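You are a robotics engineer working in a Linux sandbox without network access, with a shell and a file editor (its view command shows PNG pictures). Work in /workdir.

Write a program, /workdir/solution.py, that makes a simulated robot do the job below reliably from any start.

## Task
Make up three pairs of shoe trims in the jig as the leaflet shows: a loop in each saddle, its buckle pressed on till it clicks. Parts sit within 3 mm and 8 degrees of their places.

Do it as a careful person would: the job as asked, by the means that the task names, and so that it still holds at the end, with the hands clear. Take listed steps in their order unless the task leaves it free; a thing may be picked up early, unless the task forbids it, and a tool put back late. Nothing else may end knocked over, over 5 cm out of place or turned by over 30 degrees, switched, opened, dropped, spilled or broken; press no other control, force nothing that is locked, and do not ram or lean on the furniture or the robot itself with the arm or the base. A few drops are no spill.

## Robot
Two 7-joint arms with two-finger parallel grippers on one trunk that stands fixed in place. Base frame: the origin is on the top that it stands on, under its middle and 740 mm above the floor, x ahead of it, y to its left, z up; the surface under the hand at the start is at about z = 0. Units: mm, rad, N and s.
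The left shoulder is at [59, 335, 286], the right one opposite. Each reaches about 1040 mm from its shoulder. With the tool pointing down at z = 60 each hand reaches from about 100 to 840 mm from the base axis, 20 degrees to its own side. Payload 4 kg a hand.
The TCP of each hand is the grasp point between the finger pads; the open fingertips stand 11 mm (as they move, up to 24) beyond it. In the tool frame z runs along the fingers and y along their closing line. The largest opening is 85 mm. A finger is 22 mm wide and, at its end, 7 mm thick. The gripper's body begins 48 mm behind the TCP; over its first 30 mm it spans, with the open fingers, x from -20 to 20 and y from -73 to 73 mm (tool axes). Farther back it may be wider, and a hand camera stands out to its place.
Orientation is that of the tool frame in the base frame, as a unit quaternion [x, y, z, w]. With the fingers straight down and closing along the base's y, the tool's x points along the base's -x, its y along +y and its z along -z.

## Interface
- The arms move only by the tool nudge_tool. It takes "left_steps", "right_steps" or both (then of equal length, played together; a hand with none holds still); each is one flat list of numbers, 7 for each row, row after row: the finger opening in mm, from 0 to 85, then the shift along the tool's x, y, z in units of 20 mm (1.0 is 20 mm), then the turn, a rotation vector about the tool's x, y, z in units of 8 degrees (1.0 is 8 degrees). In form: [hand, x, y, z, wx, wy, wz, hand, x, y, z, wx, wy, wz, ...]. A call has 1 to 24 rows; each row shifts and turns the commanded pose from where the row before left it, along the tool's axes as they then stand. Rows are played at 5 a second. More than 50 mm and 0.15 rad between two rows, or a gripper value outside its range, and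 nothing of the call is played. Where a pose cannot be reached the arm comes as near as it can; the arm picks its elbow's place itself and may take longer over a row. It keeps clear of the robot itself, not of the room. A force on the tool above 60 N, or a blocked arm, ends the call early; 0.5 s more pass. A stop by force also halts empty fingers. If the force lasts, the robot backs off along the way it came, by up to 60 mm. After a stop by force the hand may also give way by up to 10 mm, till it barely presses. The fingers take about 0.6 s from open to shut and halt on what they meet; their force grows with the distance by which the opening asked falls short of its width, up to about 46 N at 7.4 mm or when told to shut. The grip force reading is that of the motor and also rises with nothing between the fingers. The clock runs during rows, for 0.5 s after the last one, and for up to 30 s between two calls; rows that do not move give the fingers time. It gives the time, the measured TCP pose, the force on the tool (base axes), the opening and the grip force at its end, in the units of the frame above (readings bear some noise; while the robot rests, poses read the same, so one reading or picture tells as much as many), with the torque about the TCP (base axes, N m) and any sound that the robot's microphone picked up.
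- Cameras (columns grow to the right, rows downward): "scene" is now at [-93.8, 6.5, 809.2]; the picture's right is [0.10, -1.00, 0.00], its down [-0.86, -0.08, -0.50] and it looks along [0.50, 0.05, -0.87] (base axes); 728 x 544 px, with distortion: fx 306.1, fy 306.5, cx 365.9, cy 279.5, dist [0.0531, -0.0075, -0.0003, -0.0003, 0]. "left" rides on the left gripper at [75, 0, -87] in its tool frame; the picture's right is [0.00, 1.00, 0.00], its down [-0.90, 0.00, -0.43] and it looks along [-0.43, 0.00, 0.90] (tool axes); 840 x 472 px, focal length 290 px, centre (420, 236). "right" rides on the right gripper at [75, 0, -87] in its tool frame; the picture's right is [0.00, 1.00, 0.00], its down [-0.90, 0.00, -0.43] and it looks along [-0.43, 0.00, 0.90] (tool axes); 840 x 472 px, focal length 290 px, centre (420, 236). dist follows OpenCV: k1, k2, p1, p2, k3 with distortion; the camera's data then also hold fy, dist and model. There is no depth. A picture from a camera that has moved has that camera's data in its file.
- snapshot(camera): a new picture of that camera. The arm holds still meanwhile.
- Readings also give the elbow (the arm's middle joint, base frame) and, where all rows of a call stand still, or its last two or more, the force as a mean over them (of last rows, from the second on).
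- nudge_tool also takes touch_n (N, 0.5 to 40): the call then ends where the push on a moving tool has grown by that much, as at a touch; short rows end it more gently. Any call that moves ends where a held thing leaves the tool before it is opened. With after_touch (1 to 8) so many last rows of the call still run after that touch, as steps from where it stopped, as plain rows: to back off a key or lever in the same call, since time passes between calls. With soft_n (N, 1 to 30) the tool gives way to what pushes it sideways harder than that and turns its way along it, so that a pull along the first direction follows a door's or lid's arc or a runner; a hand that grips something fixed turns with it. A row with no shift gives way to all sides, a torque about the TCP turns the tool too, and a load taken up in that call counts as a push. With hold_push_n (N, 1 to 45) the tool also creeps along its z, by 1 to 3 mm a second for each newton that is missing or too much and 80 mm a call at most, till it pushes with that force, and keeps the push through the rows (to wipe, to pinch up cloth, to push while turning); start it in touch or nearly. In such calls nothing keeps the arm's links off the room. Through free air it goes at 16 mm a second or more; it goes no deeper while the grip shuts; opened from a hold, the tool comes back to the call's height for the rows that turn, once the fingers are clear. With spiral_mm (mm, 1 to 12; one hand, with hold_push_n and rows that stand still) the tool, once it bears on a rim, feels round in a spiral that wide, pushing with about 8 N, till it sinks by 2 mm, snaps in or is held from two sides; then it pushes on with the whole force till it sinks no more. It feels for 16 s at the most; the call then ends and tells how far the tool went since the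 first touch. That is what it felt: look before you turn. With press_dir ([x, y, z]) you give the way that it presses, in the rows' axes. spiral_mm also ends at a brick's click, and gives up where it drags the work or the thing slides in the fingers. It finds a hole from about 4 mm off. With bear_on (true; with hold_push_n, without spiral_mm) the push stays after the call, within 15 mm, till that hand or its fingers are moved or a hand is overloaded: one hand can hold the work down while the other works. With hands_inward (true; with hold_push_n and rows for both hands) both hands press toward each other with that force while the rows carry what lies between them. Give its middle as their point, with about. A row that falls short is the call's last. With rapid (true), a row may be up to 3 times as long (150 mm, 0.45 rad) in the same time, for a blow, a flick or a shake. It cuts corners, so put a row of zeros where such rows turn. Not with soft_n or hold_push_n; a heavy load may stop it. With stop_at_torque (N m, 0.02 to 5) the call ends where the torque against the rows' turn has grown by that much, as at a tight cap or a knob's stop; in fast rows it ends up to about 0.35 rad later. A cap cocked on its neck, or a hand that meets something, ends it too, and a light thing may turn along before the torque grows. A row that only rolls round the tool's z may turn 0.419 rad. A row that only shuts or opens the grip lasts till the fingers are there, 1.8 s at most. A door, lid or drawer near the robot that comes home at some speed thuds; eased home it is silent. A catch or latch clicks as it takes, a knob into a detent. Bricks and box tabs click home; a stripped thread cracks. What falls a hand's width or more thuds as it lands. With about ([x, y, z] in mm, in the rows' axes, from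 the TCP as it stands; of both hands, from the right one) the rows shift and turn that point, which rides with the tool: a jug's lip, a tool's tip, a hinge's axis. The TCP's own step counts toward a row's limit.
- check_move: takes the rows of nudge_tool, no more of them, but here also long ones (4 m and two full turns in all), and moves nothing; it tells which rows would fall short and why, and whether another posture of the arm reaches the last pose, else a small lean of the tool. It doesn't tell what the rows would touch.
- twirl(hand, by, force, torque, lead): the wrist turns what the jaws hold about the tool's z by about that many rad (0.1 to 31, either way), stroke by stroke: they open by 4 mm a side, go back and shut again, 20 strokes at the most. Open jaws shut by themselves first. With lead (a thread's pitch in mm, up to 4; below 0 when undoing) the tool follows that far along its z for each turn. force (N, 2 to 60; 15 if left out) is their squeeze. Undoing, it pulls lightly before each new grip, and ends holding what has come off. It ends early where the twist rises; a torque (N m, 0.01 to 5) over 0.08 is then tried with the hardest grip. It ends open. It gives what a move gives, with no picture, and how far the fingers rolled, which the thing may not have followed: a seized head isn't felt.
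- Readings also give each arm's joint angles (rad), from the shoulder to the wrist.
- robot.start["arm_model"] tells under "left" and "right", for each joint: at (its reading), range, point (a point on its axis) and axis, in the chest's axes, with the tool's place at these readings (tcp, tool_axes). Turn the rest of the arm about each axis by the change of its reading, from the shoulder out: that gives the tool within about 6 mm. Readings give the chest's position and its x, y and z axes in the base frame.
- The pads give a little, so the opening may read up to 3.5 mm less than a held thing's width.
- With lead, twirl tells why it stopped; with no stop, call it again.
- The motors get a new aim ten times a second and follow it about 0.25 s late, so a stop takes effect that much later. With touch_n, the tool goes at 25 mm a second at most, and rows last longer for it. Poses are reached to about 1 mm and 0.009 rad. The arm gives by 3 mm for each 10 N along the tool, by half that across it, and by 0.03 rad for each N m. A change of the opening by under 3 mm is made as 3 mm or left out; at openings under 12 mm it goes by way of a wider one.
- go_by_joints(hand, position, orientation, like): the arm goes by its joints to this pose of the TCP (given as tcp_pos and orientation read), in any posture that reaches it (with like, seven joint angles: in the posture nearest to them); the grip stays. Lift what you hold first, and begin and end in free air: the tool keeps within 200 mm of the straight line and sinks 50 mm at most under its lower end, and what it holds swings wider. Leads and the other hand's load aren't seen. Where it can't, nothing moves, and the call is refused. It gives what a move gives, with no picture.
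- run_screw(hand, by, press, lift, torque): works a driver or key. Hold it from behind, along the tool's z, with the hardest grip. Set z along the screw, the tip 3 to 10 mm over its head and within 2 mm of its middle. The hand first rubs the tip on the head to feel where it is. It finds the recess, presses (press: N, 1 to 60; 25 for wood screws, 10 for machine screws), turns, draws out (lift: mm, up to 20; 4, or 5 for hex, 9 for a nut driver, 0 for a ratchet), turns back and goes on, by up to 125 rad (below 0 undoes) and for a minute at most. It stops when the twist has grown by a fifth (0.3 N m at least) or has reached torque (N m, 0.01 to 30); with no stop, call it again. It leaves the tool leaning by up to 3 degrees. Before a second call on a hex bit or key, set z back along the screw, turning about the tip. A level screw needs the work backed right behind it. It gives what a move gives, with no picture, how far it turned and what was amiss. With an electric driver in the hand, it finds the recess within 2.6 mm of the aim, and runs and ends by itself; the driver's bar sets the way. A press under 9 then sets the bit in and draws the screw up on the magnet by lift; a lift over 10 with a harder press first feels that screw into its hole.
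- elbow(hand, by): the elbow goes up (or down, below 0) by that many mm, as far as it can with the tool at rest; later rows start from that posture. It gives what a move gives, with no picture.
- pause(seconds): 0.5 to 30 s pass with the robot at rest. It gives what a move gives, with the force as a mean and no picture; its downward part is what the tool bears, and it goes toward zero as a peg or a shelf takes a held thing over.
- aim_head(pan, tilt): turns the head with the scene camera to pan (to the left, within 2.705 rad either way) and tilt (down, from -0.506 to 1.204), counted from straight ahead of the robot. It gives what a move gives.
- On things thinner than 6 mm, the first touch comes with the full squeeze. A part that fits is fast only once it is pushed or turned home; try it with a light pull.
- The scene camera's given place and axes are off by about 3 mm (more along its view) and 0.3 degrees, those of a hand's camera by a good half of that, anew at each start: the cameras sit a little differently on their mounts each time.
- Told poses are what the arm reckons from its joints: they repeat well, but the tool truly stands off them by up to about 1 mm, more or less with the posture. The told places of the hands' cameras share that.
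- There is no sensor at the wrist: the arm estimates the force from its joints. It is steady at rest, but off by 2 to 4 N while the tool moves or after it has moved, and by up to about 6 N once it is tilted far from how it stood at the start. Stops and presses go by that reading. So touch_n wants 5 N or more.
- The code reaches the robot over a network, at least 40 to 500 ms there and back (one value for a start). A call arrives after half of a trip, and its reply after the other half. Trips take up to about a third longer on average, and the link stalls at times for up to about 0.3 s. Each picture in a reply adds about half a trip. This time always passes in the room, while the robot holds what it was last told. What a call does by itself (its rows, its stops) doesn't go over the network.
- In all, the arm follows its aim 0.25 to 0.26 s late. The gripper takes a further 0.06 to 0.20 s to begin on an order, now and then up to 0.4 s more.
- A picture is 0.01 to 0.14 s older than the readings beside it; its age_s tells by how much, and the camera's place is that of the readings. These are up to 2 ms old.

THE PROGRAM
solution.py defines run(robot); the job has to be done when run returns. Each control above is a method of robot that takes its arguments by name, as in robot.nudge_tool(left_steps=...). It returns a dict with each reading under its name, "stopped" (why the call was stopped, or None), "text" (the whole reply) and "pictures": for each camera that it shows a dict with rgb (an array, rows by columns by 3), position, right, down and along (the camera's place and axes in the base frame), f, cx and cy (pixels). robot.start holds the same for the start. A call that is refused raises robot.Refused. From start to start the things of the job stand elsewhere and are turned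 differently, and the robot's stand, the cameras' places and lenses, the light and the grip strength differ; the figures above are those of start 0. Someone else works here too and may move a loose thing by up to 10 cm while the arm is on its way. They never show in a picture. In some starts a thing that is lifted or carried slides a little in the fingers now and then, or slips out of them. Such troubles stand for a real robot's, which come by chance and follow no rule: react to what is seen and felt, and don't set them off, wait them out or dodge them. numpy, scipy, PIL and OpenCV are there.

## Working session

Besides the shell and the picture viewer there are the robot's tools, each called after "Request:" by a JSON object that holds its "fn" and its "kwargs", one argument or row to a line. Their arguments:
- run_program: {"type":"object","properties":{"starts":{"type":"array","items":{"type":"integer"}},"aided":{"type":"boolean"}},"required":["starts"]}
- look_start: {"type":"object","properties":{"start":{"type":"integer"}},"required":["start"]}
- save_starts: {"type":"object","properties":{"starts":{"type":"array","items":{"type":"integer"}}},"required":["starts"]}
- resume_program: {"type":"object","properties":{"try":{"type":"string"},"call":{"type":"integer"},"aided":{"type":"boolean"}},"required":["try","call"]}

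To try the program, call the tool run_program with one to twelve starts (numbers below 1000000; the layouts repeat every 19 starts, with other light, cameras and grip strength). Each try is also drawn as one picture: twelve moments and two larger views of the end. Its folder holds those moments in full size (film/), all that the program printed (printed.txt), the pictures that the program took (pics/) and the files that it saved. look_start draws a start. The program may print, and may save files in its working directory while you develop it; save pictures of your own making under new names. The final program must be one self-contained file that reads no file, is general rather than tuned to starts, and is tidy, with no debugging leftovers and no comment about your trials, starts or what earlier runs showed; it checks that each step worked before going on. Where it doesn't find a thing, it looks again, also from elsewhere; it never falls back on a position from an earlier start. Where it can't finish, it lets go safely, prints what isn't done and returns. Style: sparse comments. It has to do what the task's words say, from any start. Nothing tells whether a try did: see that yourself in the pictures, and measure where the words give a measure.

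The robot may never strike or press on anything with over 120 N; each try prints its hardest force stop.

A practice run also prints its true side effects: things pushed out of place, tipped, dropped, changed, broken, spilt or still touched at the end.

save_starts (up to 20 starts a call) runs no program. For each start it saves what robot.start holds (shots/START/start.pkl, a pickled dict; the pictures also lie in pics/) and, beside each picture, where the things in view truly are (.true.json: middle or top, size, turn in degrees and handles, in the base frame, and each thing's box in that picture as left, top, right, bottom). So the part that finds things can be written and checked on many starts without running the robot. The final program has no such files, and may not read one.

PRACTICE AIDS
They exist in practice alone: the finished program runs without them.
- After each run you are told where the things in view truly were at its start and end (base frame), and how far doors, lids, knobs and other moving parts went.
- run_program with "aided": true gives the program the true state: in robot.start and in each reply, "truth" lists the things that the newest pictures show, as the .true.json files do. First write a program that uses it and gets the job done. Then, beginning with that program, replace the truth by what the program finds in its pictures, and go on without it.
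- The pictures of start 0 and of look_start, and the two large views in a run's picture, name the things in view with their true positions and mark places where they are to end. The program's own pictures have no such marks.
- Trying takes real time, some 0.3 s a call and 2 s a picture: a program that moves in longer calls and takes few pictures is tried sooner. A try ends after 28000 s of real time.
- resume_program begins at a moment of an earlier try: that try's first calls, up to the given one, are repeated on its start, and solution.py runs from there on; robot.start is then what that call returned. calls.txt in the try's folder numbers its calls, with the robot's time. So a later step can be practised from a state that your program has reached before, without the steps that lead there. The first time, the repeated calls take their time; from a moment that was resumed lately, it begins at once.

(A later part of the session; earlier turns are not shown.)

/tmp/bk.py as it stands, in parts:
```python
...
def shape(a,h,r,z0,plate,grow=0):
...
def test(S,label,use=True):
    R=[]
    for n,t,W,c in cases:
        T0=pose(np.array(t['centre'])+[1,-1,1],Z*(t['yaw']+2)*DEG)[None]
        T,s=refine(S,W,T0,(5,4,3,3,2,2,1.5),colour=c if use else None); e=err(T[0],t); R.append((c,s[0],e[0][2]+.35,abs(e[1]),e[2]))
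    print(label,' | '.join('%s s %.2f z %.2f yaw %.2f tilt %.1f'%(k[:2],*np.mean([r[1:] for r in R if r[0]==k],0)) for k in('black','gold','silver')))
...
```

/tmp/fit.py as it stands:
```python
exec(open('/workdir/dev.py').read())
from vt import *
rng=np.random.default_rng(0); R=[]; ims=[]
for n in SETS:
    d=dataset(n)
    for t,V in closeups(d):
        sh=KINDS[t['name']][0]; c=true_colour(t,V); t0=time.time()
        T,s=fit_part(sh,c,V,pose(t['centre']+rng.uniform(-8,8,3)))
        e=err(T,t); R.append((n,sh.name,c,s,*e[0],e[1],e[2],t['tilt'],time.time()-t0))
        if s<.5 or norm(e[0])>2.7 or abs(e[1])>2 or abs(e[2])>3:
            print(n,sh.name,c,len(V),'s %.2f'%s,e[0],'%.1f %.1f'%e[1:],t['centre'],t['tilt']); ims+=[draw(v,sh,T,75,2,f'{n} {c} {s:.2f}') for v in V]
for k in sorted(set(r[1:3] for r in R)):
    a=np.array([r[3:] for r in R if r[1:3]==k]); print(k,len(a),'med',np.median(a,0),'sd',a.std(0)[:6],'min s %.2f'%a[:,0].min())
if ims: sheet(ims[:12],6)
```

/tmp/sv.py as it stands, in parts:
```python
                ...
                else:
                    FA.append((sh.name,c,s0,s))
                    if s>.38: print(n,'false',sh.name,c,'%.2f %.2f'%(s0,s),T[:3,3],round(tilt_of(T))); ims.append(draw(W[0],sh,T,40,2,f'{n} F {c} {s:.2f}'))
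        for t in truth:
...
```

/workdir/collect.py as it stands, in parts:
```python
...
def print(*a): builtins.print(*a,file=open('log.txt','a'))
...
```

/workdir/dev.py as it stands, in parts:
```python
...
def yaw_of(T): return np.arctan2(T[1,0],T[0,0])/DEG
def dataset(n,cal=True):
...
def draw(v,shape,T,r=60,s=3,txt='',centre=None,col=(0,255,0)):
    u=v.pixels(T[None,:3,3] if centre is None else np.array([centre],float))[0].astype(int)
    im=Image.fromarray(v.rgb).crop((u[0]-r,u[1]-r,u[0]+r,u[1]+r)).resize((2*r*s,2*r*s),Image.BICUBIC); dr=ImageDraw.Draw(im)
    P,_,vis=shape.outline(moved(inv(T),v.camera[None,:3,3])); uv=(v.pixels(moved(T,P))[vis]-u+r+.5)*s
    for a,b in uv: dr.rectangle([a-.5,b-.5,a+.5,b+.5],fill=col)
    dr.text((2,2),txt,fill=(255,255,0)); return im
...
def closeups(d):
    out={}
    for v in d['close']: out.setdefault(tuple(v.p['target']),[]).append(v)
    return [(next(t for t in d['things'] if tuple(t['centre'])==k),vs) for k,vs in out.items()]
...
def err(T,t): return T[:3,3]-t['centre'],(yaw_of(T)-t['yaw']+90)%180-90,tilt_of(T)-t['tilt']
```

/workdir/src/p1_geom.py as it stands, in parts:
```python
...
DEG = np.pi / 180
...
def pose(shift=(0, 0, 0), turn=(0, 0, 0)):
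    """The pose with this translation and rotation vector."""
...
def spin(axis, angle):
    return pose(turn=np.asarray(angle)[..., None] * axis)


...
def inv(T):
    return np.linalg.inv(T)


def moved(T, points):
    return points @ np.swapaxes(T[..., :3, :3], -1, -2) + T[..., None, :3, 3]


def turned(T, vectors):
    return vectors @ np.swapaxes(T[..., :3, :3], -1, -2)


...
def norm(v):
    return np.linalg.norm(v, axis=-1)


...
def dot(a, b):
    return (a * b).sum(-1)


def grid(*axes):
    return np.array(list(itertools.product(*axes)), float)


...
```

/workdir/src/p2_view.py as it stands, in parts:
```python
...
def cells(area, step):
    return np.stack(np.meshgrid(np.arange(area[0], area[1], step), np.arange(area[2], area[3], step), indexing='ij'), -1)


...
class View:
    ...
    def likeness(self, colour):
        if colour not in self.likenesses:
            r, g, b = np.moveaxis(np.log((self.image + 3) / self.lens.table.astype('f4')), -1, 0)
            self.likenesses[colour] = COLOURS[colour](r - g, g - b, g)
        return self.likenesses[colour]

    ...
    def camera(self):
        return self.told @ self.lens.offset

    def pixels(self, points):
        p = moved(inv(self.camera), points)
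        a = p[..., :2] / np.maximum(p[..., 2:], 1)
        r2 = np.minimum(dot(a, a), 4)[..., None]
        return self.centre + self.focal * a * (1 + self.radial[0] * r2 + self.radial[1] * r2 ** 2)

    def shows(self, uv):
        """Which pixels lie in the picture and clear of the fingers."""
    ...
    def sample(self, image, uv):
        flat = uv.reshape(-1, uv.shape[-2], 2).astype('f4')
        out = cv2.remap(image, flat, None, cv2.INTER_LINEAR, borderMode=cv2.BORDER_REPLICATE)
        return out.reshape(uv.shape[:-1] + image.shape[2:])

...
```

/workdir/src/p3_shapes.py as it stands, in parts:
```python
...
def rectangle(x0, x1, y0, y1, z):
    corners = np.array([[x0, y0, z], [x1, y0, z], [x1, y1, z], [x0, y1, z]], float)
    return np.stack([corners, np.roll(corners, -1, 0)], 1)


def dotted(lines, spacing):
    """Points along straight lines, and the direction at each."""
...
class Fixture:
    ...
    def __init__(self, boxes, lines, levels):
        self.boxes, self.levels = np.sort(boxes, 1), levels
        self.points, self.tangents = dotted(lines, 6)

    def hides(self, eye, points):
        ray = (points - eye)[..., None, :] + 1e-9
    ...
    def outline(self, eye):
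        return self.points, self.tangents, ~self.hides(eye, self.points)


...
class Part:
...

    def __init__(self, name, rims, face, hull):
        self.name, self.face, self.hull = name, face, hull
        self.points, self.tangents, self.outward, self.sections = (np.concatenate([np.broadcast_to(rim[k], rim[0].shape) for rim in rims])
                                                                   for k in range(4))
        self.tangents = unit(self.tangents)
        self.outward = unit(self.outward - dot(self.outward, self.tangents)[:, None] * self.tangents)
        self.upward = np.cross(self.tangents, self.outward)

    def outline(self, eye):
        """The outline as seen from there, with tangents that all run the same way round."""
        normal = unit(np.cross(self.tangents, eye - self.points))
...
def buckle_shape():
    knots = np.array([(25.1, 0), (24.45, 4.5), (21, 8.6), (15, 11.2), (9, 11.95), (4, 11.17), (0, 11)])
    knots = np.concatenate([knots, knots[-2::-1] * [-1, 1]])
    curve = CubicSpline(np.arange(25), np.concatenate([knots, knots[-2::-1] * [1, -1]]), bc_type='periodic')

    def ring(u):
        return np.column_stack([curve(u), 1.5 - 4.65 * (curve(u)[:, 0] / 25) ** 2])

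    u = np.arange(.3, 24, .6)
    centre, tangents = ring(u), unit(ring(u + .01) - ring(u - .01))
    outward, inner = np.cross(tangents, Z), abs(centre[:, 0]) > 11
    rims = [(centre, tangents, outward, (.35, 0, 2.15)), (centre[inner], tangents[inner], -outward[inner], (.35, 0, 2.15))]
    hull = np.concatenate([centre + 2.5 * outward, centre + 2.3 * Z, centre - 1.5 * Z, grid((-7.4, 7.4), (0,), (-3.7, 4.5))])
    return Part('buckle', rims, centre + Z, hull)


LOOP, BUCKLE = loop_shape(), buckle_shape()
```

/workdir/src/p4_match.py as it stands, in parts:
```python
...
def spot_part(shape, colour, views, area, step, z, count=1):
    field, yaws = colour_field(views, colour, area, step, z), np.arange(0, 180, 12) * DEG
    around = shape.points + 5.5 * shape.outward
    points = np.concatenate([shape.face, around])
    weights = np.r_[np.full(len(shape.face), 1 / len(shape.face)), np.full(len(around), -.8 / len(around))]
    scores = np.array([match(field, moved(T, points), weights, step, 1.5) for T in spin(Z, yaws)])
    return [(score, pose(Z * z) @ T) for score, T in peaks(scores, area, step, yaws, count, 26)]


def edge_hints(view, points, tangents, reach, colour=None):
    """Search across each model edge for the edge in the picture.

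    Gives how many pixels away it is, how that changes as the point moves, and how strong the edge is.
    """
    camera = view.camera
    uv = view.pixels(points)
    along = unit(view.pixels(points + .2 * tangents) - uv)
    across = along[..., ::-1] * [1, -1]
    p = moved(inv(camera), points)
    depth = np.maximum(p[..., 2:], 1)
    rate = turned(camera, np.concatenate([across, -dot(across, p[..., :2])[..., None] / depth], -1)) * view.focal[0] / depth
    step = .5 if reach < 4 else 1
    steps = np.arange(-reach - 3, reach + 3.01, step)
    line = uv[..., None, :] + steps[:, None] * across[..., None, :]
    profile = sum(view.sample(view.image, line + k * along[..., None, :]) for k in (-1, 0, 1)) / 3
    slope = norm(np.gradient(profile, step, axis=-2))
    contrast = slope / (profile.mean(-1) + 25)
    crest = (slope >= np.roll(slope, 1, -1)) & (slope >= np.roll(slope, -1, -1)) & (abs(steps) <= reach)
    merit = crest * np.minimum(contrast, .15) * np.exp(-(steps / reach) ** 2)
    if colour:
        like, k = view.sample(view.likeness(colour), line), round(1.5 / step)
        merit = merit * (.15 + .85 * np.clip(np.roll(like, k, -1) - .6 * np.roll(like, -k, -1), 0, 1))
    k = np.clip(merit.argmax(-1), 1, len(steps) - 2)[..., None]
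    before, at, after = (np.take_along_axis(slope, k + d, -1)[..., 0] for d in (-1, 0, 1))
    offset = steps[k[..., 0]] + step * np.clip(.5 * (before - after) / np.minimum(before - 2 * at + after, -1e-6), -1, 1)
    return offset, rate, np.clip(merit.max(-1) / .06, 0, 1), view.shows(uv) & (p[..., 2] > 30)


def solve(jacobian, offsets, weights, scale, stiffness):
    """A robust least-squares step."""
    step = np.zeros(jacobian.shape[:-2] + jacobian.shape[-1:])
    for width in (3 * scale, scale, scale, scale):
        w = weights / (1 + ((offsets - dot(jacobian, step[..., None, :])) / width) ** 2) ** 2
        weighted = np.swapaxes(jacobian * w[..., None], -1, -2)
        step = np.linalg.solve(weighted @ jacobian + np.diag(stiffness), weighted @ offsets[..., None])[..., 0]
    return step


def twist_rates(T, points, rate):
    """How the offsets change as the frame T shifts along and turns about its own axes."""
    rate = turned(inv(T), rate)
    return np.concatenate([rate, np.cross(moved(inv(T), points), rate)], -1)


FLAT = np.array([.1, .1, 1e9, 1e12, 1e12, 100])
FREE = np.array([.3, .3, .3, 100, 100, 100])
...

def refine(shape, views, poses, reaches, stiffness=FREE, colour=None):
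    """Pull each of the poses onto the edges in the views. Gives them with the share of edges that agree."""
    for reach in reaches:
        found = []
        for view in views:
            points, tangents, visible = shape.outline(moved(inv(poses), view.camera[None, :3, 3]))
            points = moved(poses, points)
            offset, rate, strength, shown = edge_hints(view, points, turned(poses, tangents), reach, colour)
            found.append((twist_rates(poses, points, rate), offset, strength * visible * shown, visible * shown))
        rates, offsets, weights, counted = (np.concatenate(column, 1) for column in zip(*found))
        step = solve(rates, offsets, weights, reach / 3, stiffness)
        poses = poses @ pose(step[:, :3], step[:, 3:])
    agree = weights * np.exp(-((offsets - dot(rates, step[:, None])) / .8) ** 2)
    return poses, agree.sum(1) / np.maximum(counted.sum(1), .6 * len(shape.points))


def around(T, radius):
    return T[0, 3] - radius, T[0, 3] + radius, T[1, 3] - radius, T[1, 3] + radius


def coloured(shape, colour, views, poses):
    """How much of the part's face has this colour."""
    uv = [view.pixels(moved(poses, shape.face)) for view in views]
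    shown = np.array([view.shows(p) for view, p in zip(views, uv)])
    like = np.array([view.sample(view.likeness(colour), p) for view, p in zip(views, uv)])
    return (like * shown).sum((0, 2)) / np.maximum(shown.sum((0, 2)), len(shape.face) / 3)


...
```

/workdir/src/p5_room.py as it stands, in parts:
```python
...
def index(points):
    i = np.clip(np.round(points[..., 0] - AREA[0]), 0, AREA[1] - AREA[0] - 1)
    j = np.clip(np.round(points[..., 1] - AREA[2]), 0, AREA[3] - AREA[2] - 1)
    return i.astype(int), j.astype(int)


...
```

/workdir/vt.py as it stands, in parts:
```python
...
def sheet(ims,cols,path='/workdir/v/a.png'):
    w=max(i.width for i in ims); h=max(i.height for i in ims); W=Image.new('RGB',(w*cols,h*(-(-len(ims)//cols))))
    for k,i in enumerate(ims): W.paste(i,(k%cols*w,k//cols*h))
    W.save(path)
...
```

```bash
cd /workdir; cat > /tmp/bk2.py <<'E'
__name__='x'; exec(open('/tmp/bk.py').read())
src=open('/workdir/src/p4_match.py').read(); a=src.index('def edge_hints'); b=src.index('def solve'); src=src[a:b]
for coef,floor,k,cap in [(1,.05,1.5,.15),(1,.05,1,.15),(1,.05,1,.07),(1,.05,1.5,.07),(.8,.1,1.5,.07)]:
    exec(src.replace('.15 + .85 *',f'{floor} + {1-floor} *').replace('- .6 * np.roll',f'- {coef} * np.roll').replace('round(1.5 / step)',f'round({k} / step)').replace('np.minimum(contrast, .15)',f'np.minimum(contrast, {cap})'))
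    for p in [(.35,0,2.15,1.5,0),(.35,0,1.9,1.5,0),(.8,0,1.4,1.5,0)]: test(shape(*p),(coef,floor,k,cap,p[0],p[2]))
E
python /tmp/bk2.py
```

```text
(1, 0.05, 1.5, 0.15, 0.35, 2.15) bl s 0.64 z 0.10 yaw 0.43 tilt 3.2 | go s 0.53 z -0.17 yaw 0.59 tilt 1.2 | si s 0.39 z -0.05 yaw 1.82 tilt 8.1
(1, 0.05, 1.5, 0.15, 0.35, 1.9) bl s 0.59 z 0.57 yaw 0.71 tilt 4.4 | go s 0.47 z -0.03 yaw 0.72 tilt 3.0 | si s 0.43 z 0.01 yaw 1.38 tilt 6.4
(1, 0.05, 1.5, 0.15, 0.8, 1.4) bl s 0.59 z 0.70 yaw 0.83 tilt 4.1 | go s 0.45 z -0.04 yaw 0.72 tilt 3.4 | si s 0.43 z 0.04 yaw 1.30 tilt 5.6
(1, 0.05, 1, 0.15, 0.35, 2.15) bl s 0.45 z 0.31 yaw 0.90 tilt 4.2 | go s 0.49 z -0.11 yaw 0.56 tilt 1.2 | si s 0.33 z 0.05 yaw 1.51 tilt 7.0
(1, 0.05, 1, 0.15, 0.35, 1.9) bl s 0.44 z 0.62 yaw 1.11 tilt 4.7 | go s 0.42 z 0.19 yaw 0.81 tilt 2.9 | si s 0.36 z 0.00 yaw 1.45 tilt 5.9
(1, 0.05, 1, 0.15, 0.8, 1.4) bl s 0.44 z 0.81 yaw 1.15 tilt 4.6 | go s 0.39 z 0.34 yaw 0.87 tilt 3.5 | si s 0.37 z 0.08 yaw 1.29 tilt 5.1
(1, 0.05, 1, 0.07, 0.35, 2.15) bl s 0.27 z 0.33 yaw 0.94 tilt 4.0 | go s 0.42 z -0.07 yaw 0.53 tilt 1.2 | si s 0.24 z 0.30 yaw 1.69 tilt 5.8
(1, 0.05, 1, 0.07, 0.35, 1.9) bl s 0.27 z 0.75 yaw 0.98 tilt 4.5 | go s 0.34 z 0.22 yaw 0.79 tilt 3.0 | si s 0.26 z 0.25 yaw 1.30 tilt 4.7
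(1, 0.05, 1, 0.07, 0.8, 1.4) bl s 0.28 z 0.80 yaw 1.14 tilt 4.4 | go s 0.32 z 0.34 yaw 0.83 tilt 3.5 | si s 0.27 z 0.31 yaw 1.29 tilt 4.6
(1, 0.05, 1.5, 0.07, 0.35, 2.15) bl s 0.47 z 0.25 yaw 0.67 tilt 2.9 | go s 0.49 z -0.12 yaw 0.55 tilt 1.2 | si s 0.32 z 0.29 yaw 1.48 tilt 6.2
(1, 0.05, 1.5, 0.07, 0.35, 1.9) bl s 0.44 z 0.66 yaw 0.82 tilt 4.2 | go s 0.41 z 0.09 yaw 0.73 tilt 2.8 | si s 0.35 z 0.16 yaw 1.20 tilt 5.7
(1, 0.05, 1.5, 0.07, 0.8, 1.4) bl s 0.44 z 0.80 yaw 0.82 tilt 4.2 | go s 0.39 z 0.19 yaw 0.88 tilt 3.5 | si s 0.36 z 0.24 yaw 1.07 tilt 4.9
(0.8, 0.1, 1.5, 0.07, 0.35, 2.15) bl s 0.49 z 0.21 yaw 0.56 tilt 3.5 | go s 0.51 z -0.11 yaw 0.53 tilt 1.2 | si s 0.34 z 0.25 yaw 1.43 tilt 6.4
(0.8, 0.1, 1.5, 0.07, 0.35, 1.9) bl s 0.46 z 0.70 yaw 0.79 tilt 4.5 | go s 0.45 z 0.09 yaw 0.76 tilt 3.1 | si s 0.37 z 0.14 yaw 1.75 tilt 6.3
(0.8, 0.1, 1.5, 0.07, 0.8, 1.4) bl s 0.47 z 0.79 yaw 0.84 tilt 4.3 | go s 0.43 z 0.15 yaw 0.74 tilt 3.6 | si s 0.38 z 0.26 yaw 1.26 tilt 5.6
```

```bash
cd /workdir; cat > /tmp/bk3.py <<'E'
__name__='x'; exec(open('/tmp/bk.py').read())
from vt import *
S=shape(.35,0,2.15,1.5,1); ims=[]; cnt={}
for n,t,W,c in cases:
    T0=pose(np.array(t['centre'])-[0,0,.4],Z*(t['yaw'])*DEG)[None]
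    T,s=refine(S,W,T0,(4,3,3,2,2,1.5),FLAT,colour=c)
    v=min(W,key=lambda v:norm(v.camera[:2,3]-T[0,:2,3]))
    if n in(1,7,9) and cnt.setdefault((n,c),0)<1:
        cnt[n,c]+=1
        g=cells((-32,32,-18,18),.125); P=np.dstack([g,1.5-4.65*(g[...,0]/25)**2])
        im=Image.fromarray(cv2.remap(v.rgb,v.pixels(moved(T[0],P)).astype('f4'),None,cv2.INTER_CUBIC).transpose(1,0,2)); dr=ImageDraw.Draw(im)
        e=moved(inv(T[0]),v.camera[None,:3,3]); Q,_,_=S.outline(e)
        for q in Q:
            for _ in range(3): q=q+(e[0]-q)*(1.5-4.65*(q[0]/25)**2-q[2])/(e[0,2]-q[2])
            a,b=(q[0]+32)*8,(q[1]+18)*8; dr.rectangle([a-1,b-1,a+1,b+1],fill=(0,255,0))
        dr.text((2,2),str(e.round())); ims.append(im)
sheet(ims,3)
E
python /tmp/bk3.py
```

```text
(no output)
```

View /workdir/v/a.png

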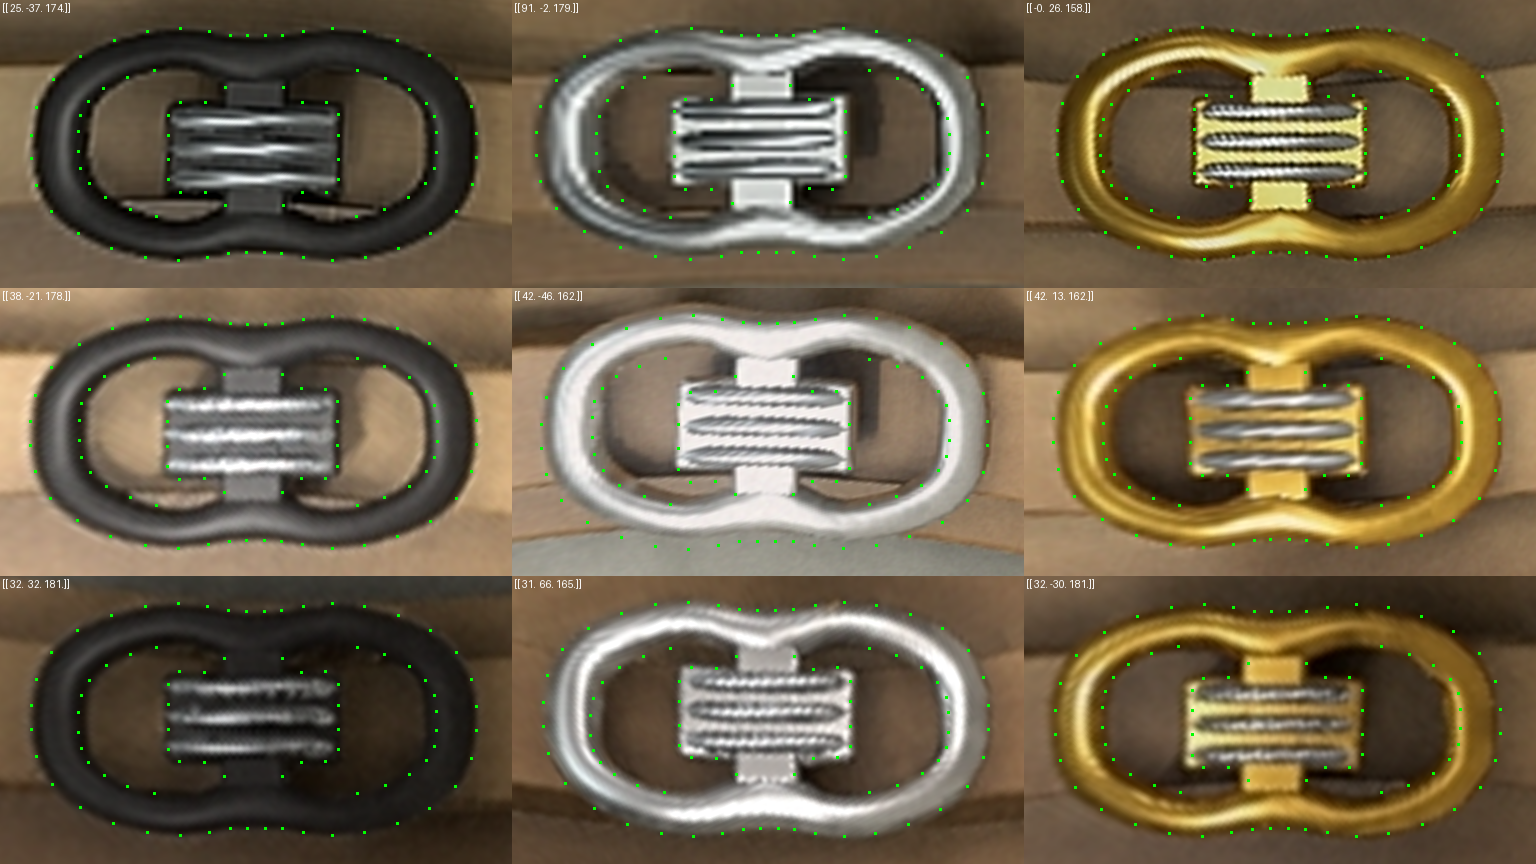

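```bash
cd /workdir; python - <<'E'
s=open('/workdir/src/p4_match.py').read()
a=s.index('def refine'); b=s.index('def around')
s=s[:a]+'''def refine(shape, views, poses, reaches, stiffness=FREE, colour=None):
    """Pull each of the poses onto the edges in the views. Gives them, and how well each point of the outline agrees.

    A seventh unknown lets the outline swell or shrink, since shiny rims look thinner than they are.
    """
    for reach in reaches:
        found = []
        for view in views:
            points, tangents, visible = shape.outline(moved(inv(poses), view.camera[None, :3, 3]))
            points = moved(poses, points)
            offset, rate, strength, shown = edge_hints(view, points, turned(poses, tangents), reach, colour)
            rates = np.concatenate([twist_rates(poses, points, rate), norm(rate)[..., None]], -1)
            found.append((rates, offset, strength * visible * shown, visible * shown))
        rates, offsets, weights, counted = (np.concatenate(column, 1) for column in zip(*found))
        step = solve(rates, offsets, weights, reach / 3, np.r_[stiffness, shape.firmness * len(views)])
        poses = poses @ pose(step[:, :3], step[:, 3:6])
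    agree = weights * np.exp(-((offsets - dot(rates, step[:, None])) / .8) ** 2)
    sides = np.tile(shape.sides, len(views)).astype(float)
    seen = counted @ sides.T
    weakest = np.where(seen > 2, agree @ sides.T / np.maximum(seen, 1), 1).min(1)
    overall = agree.sum(1) / np.maximum(counted.sum(1), .5 * len(shape.points))
    return poses, overall * np.sqrt(np.minimum(1, weakest / .35 + .1))


'''+s[b:]
open('/workdir/src/p4_match.py','w').write(s)
s=open('/workdir/src/p3_shapes.py').read()
s=s.replace('''        self.upward = np.cross(self.tangents, self.outward)
''','''        self.upward = np.cross(self.tangents, self.outward)
        self.sides = self.outward @ np.transpose([X, -X, Y, -Y]) > .7
        self.sides, self.firmness = self.sides.T, firmness
''').replace("face, hull):","face, hull, firmness=10):").replace("face, hull)\n","face, hull, 300)\n")
s=s.replace('''        self.points, self.tangents = dotted(lines, 6)
''','''        self.points, self.tangents = dotted(lines, 6)
        self.sides, self.firmness = np.ones((1, len(self.points)), bool), 1e9
''')
open('/workdir/src/p3_shapes.py','w').write(s)
E
cat > /tmp/bk2.py <<'E'
__name__='x'; exec(open('/tmp/bk.py').read().replace('(5,4,3,3,2,2,1.5)','RE'))
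for RE in[(5,4,3,3,2,2,1.5),(5,4,3,3,3,2,2)]:
  for p in [(.35,0,2.15,1.5,0),(.35,0,2.15,1.5,1),(.35,0,2,1.5,1),(.8,0,1.6,1.5,1),(.8,0,1.6,1.5,0),(1.2,0,1.2,1.7,1)]: test(shape(*p),p)
E
python /tmp/bk2.py
```

```text
(0.35, 0, 2.15, 1.5, 0) bl s 0.69 z 0.17 yaw 0.40 tilt 3.2 | go s 0.59 z -0.12 yaw 0.49 tilt 2.2 | si s 0.42 z 0.02 yaw 1.31 tilt 6.1
(0.35, 0, 2.15, 1.5, 1) bl s 0.63 z 0.11 yaw 0.29 tilt 3.2 | go s 0.55 z -0.15 yaw 0.58 tilt 1.8 | si s 0.44 z -0.19 yaw 0.96 tilt 5.1
(0.35, 0, 2, 1.5, 1) bl s 0.61 z 0.37 yaw 0.39 tilt 4.0 | go s 0.54 z -0.17 yaw 0.62 tilt 2.0 | si s 0.47 z -0.13 yaw 0.83 tilt 4.4
(0.8, 0, 1.6, 1.5, 1) bl s 0.62 z 0.39 yaw 0.34 tilt 3.7 | go s 0.54 z -0.16 yaw 0.60 tilt 1.9 | si s 0.47 z -0.06 yaw 0.93 tilt 4.6
(0.8, 0, 1.6, 1.5, 0) bl s 0.66 z 0.51 yaw 0.57 tilt 3.7 | go s 0.59 z -0.08 yaw 0.68 tilt 2.4 | si s 0.45 z 0.16 yaw 1.16 tilt 5.0
(1.2, 0, 1.2, 1.7, 1) bl s 0.61 z 0.28 yaw 0.30 tilt 3.5 | go s 0.54 z -0.27 yaw 0.55 tilt 2.2 | si s 0.47 z -0.12 yaw 1.03 tilt 4.4
(0.35, 0, 2.15, 1.5, 0) bl s 0.68 z 0.19 yaw 0.45 tilt 3.2 | go s 0.60 z -0.14 yaw 0.51 tilt 2.1 | si s 0.44 z 0.02 yaw 1.20 tilt 5.6
(0.35, 0, 2.15, 1.5, 1) bl s 0.62 z 0.12 yaw 0.30 tilt 3.2 | go s 0.55 z -0.17 yaw 0.60 tilt 1.9 | si s 0.44 z -0.16 yaw 0.93 tilt 5.1
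(0.35, 0, 2, 1.5, 1) bl s 0.61 z 0.34 yaw 0.43 tilt 3.7 | go s 0.55 z -0.17 yaw 0.60 tilt 2.1 | si s 0.47 z -0.12 yaw 0.77 tilt 4.4
(0.8, 0, 1.6, 1.5, 1) bl s 0.61 z 0.37 yaw 0.35 tilt 3.6 | go s 0.55 z -0.18 yaw 0.59 tilt 1.9 | si s 0.47 z -0.08 yaw 0.87 tilt 4.5
(0.8, 0, 1.6, 1.5, 0) bl s 0.66 z 0.57 yaw 0.59 tilt 3.7 | go s 0.60 z -0.11 yaw 0.61 tilt 2.3 | si s 0.46 z 0.19 yaw 1.17 tilt 4.7
(1.2, 0, 1.2, 1.7, 1) bl s 0.61 z 0.28 yaw 0.30 tilt 3.3 | go s 0.54 z -0.30 yaw 0.58 tilt 2.2 | si s 0.47 z -0.15 yaw 0.86 tilt 4.5
```

```bash
cd /workdir; cat > /tmp/bk2.py <<'E'
__name__='x'; exec(open('/tmp/bk.py').read().replace('(5,4,3,3,2,2,1.5)','RE'))
SRC=open('/workdir/src/p4_match.py').read(); a=SRC.index('def edge_hints'); b=SRC.index('def solve'); src=SRC[a:b]
a=SRC.index('def refine'); b=SRC.index('def around'); ref=SRC[a:b]
RE=(5,4,3,3,3,2,2)
for name,s1,s2 in [('wide',src,ref.replace('reach / 3','reach / 1.5')),
   ('likegrad',src.replace("slope = norm(np.gradient(profile, step, axis=-2))","slope = norm(np.gradient(profile, step, axis=-2)); slope=.3*slope+30*np.maximum(0,-np.gradient(cv2.GaussianBlur(view.sample(view.likeness(colour), line).reshape(-1,len(steps)),(7,1),.7/step).reshape(slope.shape),step,axis=-1))"),ref.replace('reach / 3','reach / 1.5')),
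   ('nodist',src.replace("np.exp(-(steps / reach) ** 2)","np.exp(-.4*(steps / reach) ** 2)"),ref.replace('reach / 3','reach / 1.5'))]:
    exec(s1); exec(s2)
    for p in [(.35,0,2.15,1.5,0),(.35,0,2,1.5,1)]: test(shape(*p),(name,)+p)
E
python /tmp/bk2.py
```

```text
('wide', 0.35, 0, 2.15, 1.5, 0) bl s 0.66 z 0.39 yaw 0.61 tilt 3.7 | go s 0.60 z -0.16 yaw 0.54 tilt 2.2 | si s 0.44 z 0.13 yaw 1.14 tilt 4.3
('wide', 0.35, 0, 2, 1.5, 1) bl s 0.60 z 0.49 yaw 0.53 tilt 3.7 | go s 0.54 z -0.23 yaw 0.65 tilt 2.0 | si s 0.46 z 0.00 yaw 0.92 tilt 3.8
('likegrad', 0.35, 0, 2.15, 1.5, 0) bl s 0.69 z 0.26 yaw 0.56 tilt 3.1 | go s 0.67 z -0.65 yaw 0.32 tilt 1.1 | si s 0.47 z 0.08 yaw 0.90 tilt 3.7
('likegrad', 0.35, 0, 2, 1.5, 1) bl s 0.62 z 0.17 yaw 0.34 tilt 2.0 | go s 0.59 z -0.65 yaw 0.34 tilt 1.0 | si s 0.45 z 0.01 yaw 0.65 tilt 3.4
('nodist', 0.35, 0, 2.15, 1.5, 0) bl s 0.63 z 0.63 yaw 0.81 tilt 4.0 | go s 0.59 z -0.17 yaw 0.58 tilt 2.3 | si s 0.46 z -0.05 yaw 1.13 tilt 4.2
('nodist', 0.35, 0, 2, 1.5, 1) bl s 0.57 z 0.45 yaw 0.51 tilt 3.9 | go s 0.53 z -0.24 yaw 0.61 tilt 2.2 | si s 0.46 z -0.06 yaw 0.91 tilt 3.9
```

```bash
cd /workdir; python - <<'E'
s=open('/workdir/src/p3_shapes.py').read()
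s=s.replace('''    rims = [(centre, tangents, outward, (.35, 0, 2.15)), (centre[inner], tangents[inner], -outward[inner], (.35, 0, 2.15))]
''','''    rims = [(centre, tangents, outward, (.35, 0, 2.05)), (centre[inner], tangents[inner], -outward[inner], (.35, 0, 2.05))]
    for s in (1, -1):
        rims += [(grid((s * 10.5,), (-4, -1.5, 1.5, 4), (2.6,)), Y, s * X, 0), (grid((-9, -6, 6, 9), (s * 5.55,), (3.1,)), X, s * Y, 0),
                 (grid((s * 3.6,), (-7.3, 7.3), (2.9,)), Y, s * X, 0)]
''')
s=s.replace('''        self.sides = self.outward @ np.transpose([X, -X, Y, -Y]) > .7
        self.sides, self.firmness = self.sides.T, firmness
''','''        self.outer = (dot(self.outward, self.points) > 9) & (norm(self.points) > 11.6)
        self.sides, self.firmness = (np.array([X, -X, Y, -Y]) @ self.outward.T > .7) & self.outer, firmness
''')
open('/workdir/src/p3_shapes.py','w').write(s)
s=open('/workdir/src/p4_match.py').read()
s=s.replace('''FREE = ''','''LEVEL = np.array([.3, .3, .3, 1e12, 1e12, 100])
FREE = ''')
s=s.replace('''    around = shape.points + 5.5 * shape.outward
    points = np.concatenate([shape.face, around])
    weights = np.r_[np.full(len(shape.face), 1 / len(shape.face)), np.full(len(around), -.8 / len(around))]
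''','''    beside = shape.points + 5.5 * shape.outward
    beside = beside[abs(beside[:, :2]).max(1) > 17]
    points = np.concatenate([shape.face, beside])
    weights = np.r_[np.full(len(shape.face), 1 / len(shape.face)), np.full(len(beside), -.8 / len(beside))]
''')
a=s.index('TILTS = ')
s=s[:a]+'''LEANS = pose(turn=np.array([(0, 0, 0), (22, 0, 0), (-22, 0, 0), (0, 18, 0), (0, -18, 0), (50, 0, 0), (-50, 0, 0)]) * DEG)
LIES = np.concatenate([LEANS, spin(X, np.pi) @ LEANS, spin(X, np.array([90, -90]) * DEG)])
NUDGES = pose(np.array([(0, 0, 0), X, -X, Y, -Y]))


def levelled(T):
    """The same pose with its tilt taken out."""
    return pose(T[:3, 3], Z * np.arctan2(T[1, 0], T[0, 0]))


def best_fit(shape, colour, views, poses, stages, stiffness=FREE):
    """Refine the poses in stages of (reaches, how many to keep). Gives the best one and its score."""
    for reaches, keep in stages:
        poses, agree = refine(shape, views, poses, reaches, stiffness, colour)
        scores = agree * np.sqrt(coloured(shape, colour, views, poses))
        best = np.argsort(-scores)[:keep]
        poses, scores = poses[best], scores[best]
    return poses[0], scores[0]


def fit_part(shape, colour, views, near, radius=24):
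    """Find the part near there, however it lies. Gives its pose and a score."""
    spots = [spot_part(shape, colour, views, around(near, radius + 45), 1.5, z, 3) for z in (6, 15, 24, 33)]
    spots = sorted(((s, T) for level in spots for s, T in level if norm(T[:2, 3] - near[:2, 3]) < radius), key=lambda spot: -spot[0])
    spots = np.array([T for _, T in spots[:2]] or [near])
    T, score = best_fit(shape, colour, views, (spots[:, None] @ LIES).reshape(-1, 4, 4), (((8, 6, 5), 10), ((4, 3, 3), 4), ((2, 2, 2), 1)))
    if shape is BUCKLE:
        starts = np.concatenate([levelled(T) @ NUDGES, spots])
        flat, flat_score = best_fit(shape, colour, views, starts, (((4, 3, 3, 2, 2), 1),), LEVEL)
        if flat_score > .86 * score:
            return flat, flat_score
    return T, score


def best_views(views, T, count=3):
    """The nearest views that show this place whole."""
    rim = moved(pose(T[:3, 3]), ring(28, 0))
    showing = [view for view in views if view.shows(view.pixels(rim)).mean() > .8]
    return sorted(showing, key=lambda view: norm(view.camera[:3, 3] - T[:3, 3]))[:count]
'''
open('/workdir/src/p4_match.py','w').write(s)
E
sed -i 's/if s>.38:/if s>.36 and norm(T[:2,3])>65 and norm(e[0][:2])>30:/; s/FA.append((sh.name,c,s0,s))/FA.append((sh.name,c,s0,s)) if norm(T[:2,3])>65 and norm(e[0][:2])>30 else 0/' /tmp/sv.py
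python /tmp/fit.py & python /tmp/sv.py > /tmp/sv.txt; wait; cat /tmp/sv.txt
```

```text
4 buckle black 2 s 0.52 [-2.01 -0.6  -2.95] 0.9 0.0 [337.0, -216.0, 23.0] 0
7 loop red 2 s 0.73 [-0.01  0.26  0.61] 0.1 3.8 [292.0, 291.0, 24.0] 0
18 buckle black 2 s 0.46 [1.55 0.29 1.57] -0.0 0.0 [207.0, -225.0, 23.0] 0
18 loop black 2 s 0.62 [ 0.12 -0.8  -2.77] -0.1 -2.3 [376.0, 212.0, 13.0] 31
('buckle', 'black') 26 med [ 0.63 -0.21 -0.26 -0.72 -0.21  0.    0.    0.15] sd [0.06 0.98 0.8  0.86 0.45 0.  ] min s 0.46
('loop', 'black') 26 med [ 0.85  0.25  0.06  0.1   0.11  0.4  12.    0.11] sd [0.08 0.56 0.71 0.71 0.31 0.99] min s 0.62
('loop', 'red') 26 med [ 0.92  0.21  0.18  0.2  -0.03  0.16  6.    0.11] sd [0.06 0.47 0.48 0.35 0.31 0.79] min s 0.73
('loop', 'tan') 26 med [0.85 0.15 0.42 0.22 0.05 0.82 3.   0.11] sd [0.06 0.44 0.61 0.65 0.34 1.04] min s 0.65
0 false loop black 0.68 0.38 [433.88 494.16   3.81] 34
0 false loop black 0.65 0.42 [430.67 513.92   9.03] 148
1 false loop black 0.77 0.45 [430.66 591.63   8.64] 152
1 false loop black 0.68 0.48 [433.52 617.32   5.48] 46
1 weak buckle black 3 0.48 0.37 [ 0.42 -0.88 -0.34] -1 0 [157.0, -175.0, 23.0]
3 false loop black 0.76 0.58 [382.61 542.96   4.84] 7
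3 false loop black 0.71 0.58 [382.58 542.96   4.88] 7
3 weak buckle gold 3 0.60 0.40 [-0.62  0.21  0.35] -1 0 [310.0, -258.0, 23.0]
7 false loop black 0.74 0.52 [383.4  543.82   2.  ] 13
7 false loop black 0.69 0.51 [382.51 544.17   3.4 ] 10
8 weak buckle silver 3 0.60 0.36 [ 0.89  1.65 -0.16] 0 0 [340.0, -137.0, 23.0]
8 weak buckle black 3 0.52 0.39 [0.6  1.79 1.04] 1 0 [314.0, -83.0, 23.0]
9 false loop black 0.73 0.42 [384.83 543.29   3.1 ] 30
9 false loop black 0.70 0.42 [384.83 543.29   3.12] 30
9 weak buckle silver 3 0.63 0.38 [-0.42  1.04  0.85] -0 6 [182.0, -168.0, 23.0]
11 false loop black 0.76 0.45 [435.68 543.74   0.39] 30
12 false loop black 0.82 0.72 [422.72 445.47  23.31] 147
12 false loop black 0.79 0.41 [431.75 438.21  18.79] 23
12 weak buckle gold 3 0.46 0.39 [ 1.11 -1.64 -1.11] 0 0 [299.0, -330.0, 23.0]
12 weak buckle silver 3 0.58 0.37 [ 0.18 -1.19 -1.47] -1 0 [178.0, -241.0, 23.0]
12 false buckle black 0.46 0.49 [413.22 455.1   40.89] 167
13 false loop black 0.61 0.41 [433.38 194.44   2.18] 14
16 false loop black 0.74 0.48 [387.16 537.34   1.1 ] 165
16 false loop black 0.71 0.37 [385.55 542.24   3.28] 17
17 weak buckle gold 3 0.53 0.39 [-0.59 -1.56 -1.49] 2 0 [261.0, -286.0, 23.0]
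17 weak buckle silver 3 0.61 0.37 [ 1.5   0.32 -0.08] 0 0 [226.0, -140.0, 23.0]
18 weak loop black 3 0.68 0.33 [0.06 2.18 2.04] 2 -16 [376.0, 212.0, 13.0]
18 weak buckle gold 3 0.55 0.36 [ 0.93 -0.29 -0.39] 2 0 [296.0, -208.0, 23.0]
18 weak buckle gold 3 0.52 0.38 [1.31 0.06 0.63] -1 0 [196.0, -166.0, 23.0]
18 weak buckle black 3 0.49 0.39 [0.58 0.01 1.14] 2 0 [274.0, -90.0, 23.0]
8.64277982711792
('buckle', 'black') 26 true med [0.52 0.5  1.37 0.  ] min [0.46 0.37] false 90% [0.44 0.32] max [0.46 0.49]
('buckle', 'gold') 26 true med [0.54 0.43 1.54 0.  ] min [0.46 0.36] false 90% [0.14 0.05] max [0.14 0.05]
('buckle', 'silver') 26 true med [0.6  0.46 1.45 0.  ] min [0.52 0.36] false 90% [0.35 0.17] max [0.45 0.23]
('loop', 'black') 26 true med [0.7  0.74 1.36 0.4 ] min [0.52 0.33] false 90% [0.79 0.55] max [0.82 0.72]Traceback (most recent call last):
  File "/tmp/sv.py", line 27, in <module>
    a=np.array([r[2:] for r in TR if r[:2]==k]); f=np.array([r[2:] for r in FA if r[:2]==k]); print(k,len(a),'true med',np.median(a,0),'min',a.min(0)[:2],'false 90%',np.percentile(f,90,axis=0),'max',f.max(0))
                                                                                                                                                                      ~~~~~~~~~~~~~^^^^^^^^^^^^^
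    return _quantile_unchecked(
        a, q, axis, out, overwrite_input, method, keepdims, weights)
    return _ureduce(a,
                    func=_quantile_ureduce_func,
    ...<5 lines>...
                    overwrite_input=overwrite_input,
                    method=method)
    r = func(a, **kwargs)
    result = _quantile(arr,
                       quantiles=q,
    ...<2 lines>...
                       out=out,
                       weights=wgt)
    slices_having_nans = np.isnan(arr[-1, ...])
                                  ~~~^^^^^^^^^
IndexError: index -1 is out of bounds for axis 0 with size 0
```

```bash
cd /workdir; cat > /tmp/bk4.py <<'E'
__name__='x'; exec(open('/tmp/bk.py').read())
SRC=open('/workdir/src/p4_match.py').read(); a=SRC.index('def edge_hints'); b=SRC.index('def solve'); src=SRC[a:b]
def full(label):
    R=[]; rng=np.random.default_rng(0)
    for n,t,W,c in cases:
        T,s=fit_part(BUCKLE,c,W,pose(t['centre']+rng.uniform(-8,8,3))); e=err(T,t); R.append((c,s,e[0][2]+.35,abs(e[1]),e[2]))
    print(label,' | '.join('%s s %.2f/%.2f z %.2f±%.2f yaw %.2f tilt %.1f'%(k[:2],a[:,0].mean(),a[:,0].min(),a[:,1].mean(),a[:,1].std(),a[:,2].mean(),a[:,3].mean()) for k in('black','gold','silver') for a in [np.array([r[1:] for r in R if r[0]==k])]),flush=True)
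G="slope = norm(np.gradient(profile, step, axis=-2))"
var={'base':src,
 'chroma':src.replace(G,"g=np.gradient(profile, step, axis=-2); slope=norm(np.stack([g.mean(-1),3*(g[...,0]-g[...,1]),2*(g[...,1]-g[...,2])],-1))"),
 'likegrad':src.replace(G,G+"; slope=.3*slope+30*np.maximum(0,-np.gradient(cv2.GaussianBlur(view.sample(view.likeness(colour), line).reshape(-1,len(steps)),(7,1),.7/step).reshape(slope.shape),step,axis=-1))"),
 'logchroma':src.replace(G,"g=np.gradient(np.log(profile+10), step, axis=-2); slope=(profile.mean(-1)+25)*norm(np.stack([g.mean(-1)*.7,3*(g[...,0]-g[...,1]),2*(g[...,1]-g[...,2])],-1))")}
for k in sys.argv[1:]:
    exec(var[k]); full(k)
E
python /tmp/bk4.py base chroma & python /tmp/bk4.py likegrad logchroma; wait
```

```text
base bl s 0.60/0.47 z -0.21±0.67 yaw 0.34 tilt 0.0 | go s 0.52/0.39 z -0.14±0.63 yaw 0.49 tilt 0.5 | si s 0.43/0.32 z -0.32±0.81 yaw 1.07 tilt 0.5
likegrad bl s 0.60/0.47 z -0.15±0.65 yaw 0.31 tilt 0.0 | go s 0.57/0.45 z -0.59±0.57 yaw 0.30 tilt 0.0 | si s 0.39/0.23 z -0.67±0.98 yaw 0.72 tilt 2.6
chroma bl s 0.63/0.55 z -0.35±0.53 yaw 0.27 tilt 0.0 | go s 0.48/0.34 z -0.51±0.71 yaw 0.52 tilt 0.0 | si s 0.45/0.36 z -0.36±0.73 yaw 0.66 tilt 1.7
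logchroma bl s 0.59/0.52 z -0.10±0.56 yaw 0.32 tilt 0.0 | go s 0.57/0.48 z -0.48±0.58 yaw 0.39 tilt 0.0 | si s 0.47/0.33 z -0.66±0.71 yaw 0.54 tilt 1.1
```

```bash
cd /workdir; python - <<'E'
s=open('/workdir/src/p4_match.py').read()
s=s.replace('''    slope = norm(np.gradient(profile, step, axis=-2))
    contrast = slope / (profile.mean(-1) + 25)
''','''    if colour:
        slope = contrast = norm(np.gradient(np.log(profile + 10) @ TINTS, step, axis=-2))
    else:
        slope = norm(np.gradient(profile, step, axis=-2))
        contrast = slope / (profile.mean(-1) + 25)
''')
s=s.replace('''def edge_hints''','''TINTS = np.array([[.3, .3, .3], [3, -3, 0], [0, 2, -2]], 'f4').T


def edge_hints''')
open('/workdir/src/p4_match.py','w').write(s)
E
sed -i "s/f=np.array(\[r\[2:\] for r in FA if r\[:2\]==k\])/f=np.array([r[2:] for r in FA if r[:2]==k] or [(0,0)])/; s/s<.4 or/s<.33 or/; s/s>.36 and/s>.5 and/" /tmp/sv.py
python /tmp/fit.py & python /tmp/sv.py > /tmp/sv.txt; wait; cat /tmp/sv.txt
```

```text
1 loop red 2 s 0.84 [-0.39 -0.8  -1.34] 0.0 3.2 [443.0, 381.0, 6.0] 0
3 loop red 2 s 0.86 [-0.24 -0.58 -0.41] -0.2 3.0 [219.0, 387.0, 6.0] 0
7 loop red 2 s 0.46 [-0.28  0.7   6.36] 0.1 160.2 [292.0, 291.0, 24.0] 0
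8 loop tan 2 s 0.79 [ 0.73 -0.48  1.36] -0.3 -3.0 [469.0, 400.0, 12.0] 30
9 loop black 2 s 0.23 [-9.61 -6.2  14.72] 2.0 166.2 [264.0, 174.0, 6.0] 0
12 loop red 2 s 0.67 [-0.17  0.92 -0.  ] -0.1 -3.2 [245.0, 76.0, 11.0] 21
13 loop red 2 s 0.87 [-0.48  0.41 -0.38] -0.2 3.7 [144.0, -114.0, 6.0] 0
16 loop black 2 s 0.33 [ 4.43 -0.97  4.1 ] -0.8 2.0 [127.0, 251.0, 6.0] 0
18 loop tan 2 s 0.55 [-0.77 -0.93 -1.35] -0.3 4.1 [341.0, 292.0, 24.0] 0
18 loop black 2 s 0.64 [ 0.16 -1.18 -2.34] 0.2 -3.1 [376.0, 212.0, 13.0] 31
('buckle', 'black') 26 med [ 0.66 -0.21 -0.24 -0.75 -0.2   0.    0.    0.15] sd [0.04 0.97 0.79 0.54 0.25 0.  ] min s 0.57
('loop', 'black') 26 med [ 0.81  0.22  0.05 -0.26  0.14  0.54 12.    0.11] sd [ 0.16  2.16  1.43  3.08  0.48 31.91] min s 0.23
('loop', 'red') 26 med [ 0.78  0.04  0.36 -0.66  0.02  1.45  6.    0.11] sd [ 0.11  0.52  0.46  1.4   0.34 30.69] min s 0.46
('loop', 'tan') 26 med [0.79 0.24 0.31 0.49 0.09 0.73 3.   0.11] sd [0.08 0.42 0.56 0.59 0.37 1.52] min s 0.55
1 false loop black 0.77 0.52 [434.95 590.07   5.28] 158
1 false loop black 0.68 0.53 [435.92 617.31   0.41] 23
3 false loop black 0.76 0.59 [383.4  543.07   4.45] 36
3 false loop black 0.71 0.60 [383.32 543.15   4.6 ] 36
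7 false loop black 0.74 0.60 [383.25 544.39   2.92] 32
7 false loop black 0.69 0.60 [383.25 544.39   2.92] 32
7 weak buckle silver 3 0.54 0.52 [ 1.39 -0.61 -5.82] -0 0 [262.0, -148.0, 23.0]
8 weak buckle silver 3 0.60 0.40 [ 0.68  2.51 -3.29] 0 0 [340.0, -137.0, 23.0]
12 false loop black 0.82 0.57 [414.72 447.87  29.93] 25
18 weak loop black 3 0.68 0.20 [-1.64  5.8  -1.72] 14 -13 [376.0, 212.0, 13.0]
18 weak buckle silver 3 0.66 0.50 [ 1.92 -0.04 -0.37] -0 170 [285.0, -149.0, 23.0]
9.625847578048706
('buckle', 'black') 26 true med [0.52 0.51 1.27 0.  ] min [0.46 0.36] false 90% [0.45 0.37] max [0.46 0.43]
('buckle', 'gold') 26 true med [0.54 0.5  1.5  0.  ] min [0.46 0.42] false 90% [0.14 0.05] max [0.14 0.05]
('buckle', 'silver') 26 true med [0.6  0.51 1.68 0.  ] min [0.52 0.37] false 90% [0.35 0.14] max [0.45 0.2 ]
('loop', 'black') 26 true med [0.7  0.73 1.32 0.87] min [0.52 0.2 ] false 90% [0.79 0.59] max [0.82 0.6 ]
('loop', 'red') 26 true med [0.9  0.75 1.41 2.33] min [0.69 0.56] false 90% [0. 0.] max [0 0]
('loop', 'tan') 26 true med [0.85 0.72 0.9  1.7 ] min [0.57 0.49] false 90% [0. 0.] max [0 0]
```

```bash
cd /workdir; python - <<'E'
s=open('/workdir/src/p4_match.py').read()
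s=s.replace('''    if colour:
        slope = contrast''','''    if shiny:
        slope = contrast''').replace("reach, colour=None):\n    \"\"\"Search","reach, colour=None, shiny=False):\n    \"\"\"Search").replace("reach, colour)\n","reach, colour, shape is BUCKLE)\n")
open('/workdir/src/p4_match.py','w').write(s)
E
cat > /tmp/a.py <<'E'
exec(open('/workdir/dev.py').read())
from vt import *
ims=[]
for n,c0 in((9,(264,174)),(16,(127,251)),(18,(376,212))):
    d=dataset(n); t,V=next(x for x in closeups(d) if tuple(x[0]['centre'][:2])==c0); near=pose(t['centre'])
    for z in(6,15,24,33): print(n,z,[(round(s,2),(T[:2,3]-t['centre'][:2]).round(),round(yaw_of(T)-t['yaw'])%180) for s,T in spot_part(LOOP,'black',V,around(near,69),1.5,z,2)])
    T,s=fit_part(LOOP,'black',V,near); print(s,err(T,t))
    for v in V:
        ims.append(draw(v,LOOP,T,75,2,centre=t['centre'])); r=v.rgb; v.rgb=np.dstack([v.likeness('black')*255]*3).astype('u1'); ims.append(draw(v,LOOP,T,75,2,centre=t['centre'])); v.rgb=r
sheet(ims,4)
E
python /tmp/a.py
```

```text
9 6 [(np.float32(0.58), array([-2.,  3.]), 179), (np.float32(0.48), array([24., -3.]), 107)]
9 15 [(np.float32(0.62), array([ 0., -8.]), 167), (np.float32(0.47), array([-27., -10.]), 179)]
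9 24 [(np.float32(0.59), array([-10., -10.]), 179), (np.float32(0.48), array([15., -4.]), 11)]
9 33 [(np.float32(0.5), array([10., -6.]), 179), (np.float32(0.48), array([-15., -16.]), 179)]
0.8157485018234452 (array([ 0.77, -0.01,  0.23]), np.float64(0.3374770519252479), np.float64(0.14406185383943365))
16 6 [(np.float32(0.5), array([  3., -15.]), 122), (np.float32(0.49), array([-54.,  39.]), 14)]
16 15 [(np.float32(0.5), array([3., 0.]), 2), (np.float32(0.49), array([-36.,  56.]), 110)]
16 24 [(np.float32(0.49), array([-38.,  54.]), 110), (np.float32(0.47), array([12., -8.]), 2)]
16 33 [(np.float32(0.47), array([-42.,  54.]), 110), (np.float32(0.38), array([-56.,  32.]), 14)]
0.9073164535530875 (array([ 0.88, -0.05,  0.35]), np.float64(0.34862597835096665), np.float64(0.49776684707078933))
18 6 [(np.float32(0.69), array([-3.,  4.]), 15), (np.float32(0.47), array([22., -4.]), 135)]
18 15 [(np.float32(0.74), array([0., 0.]), 3), (np.float32(0.39), array([-27.,   0.]), 3)]
18 24 [(np.float32(0.62), array([0., 0.]), 3), (np.float32(0.33), array([26., -6.]), 159)]
18 33 [(np.float32(0.49), array([ 0., -2.]), 171), (np.float32(0.28), array([ 18., -21.]), 87)]
0.6631456763729386 (array([-0.11, -0.78, -3.07]), np.float64(0.033432263997383416), np.float64(-1.6299205208713374))
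```

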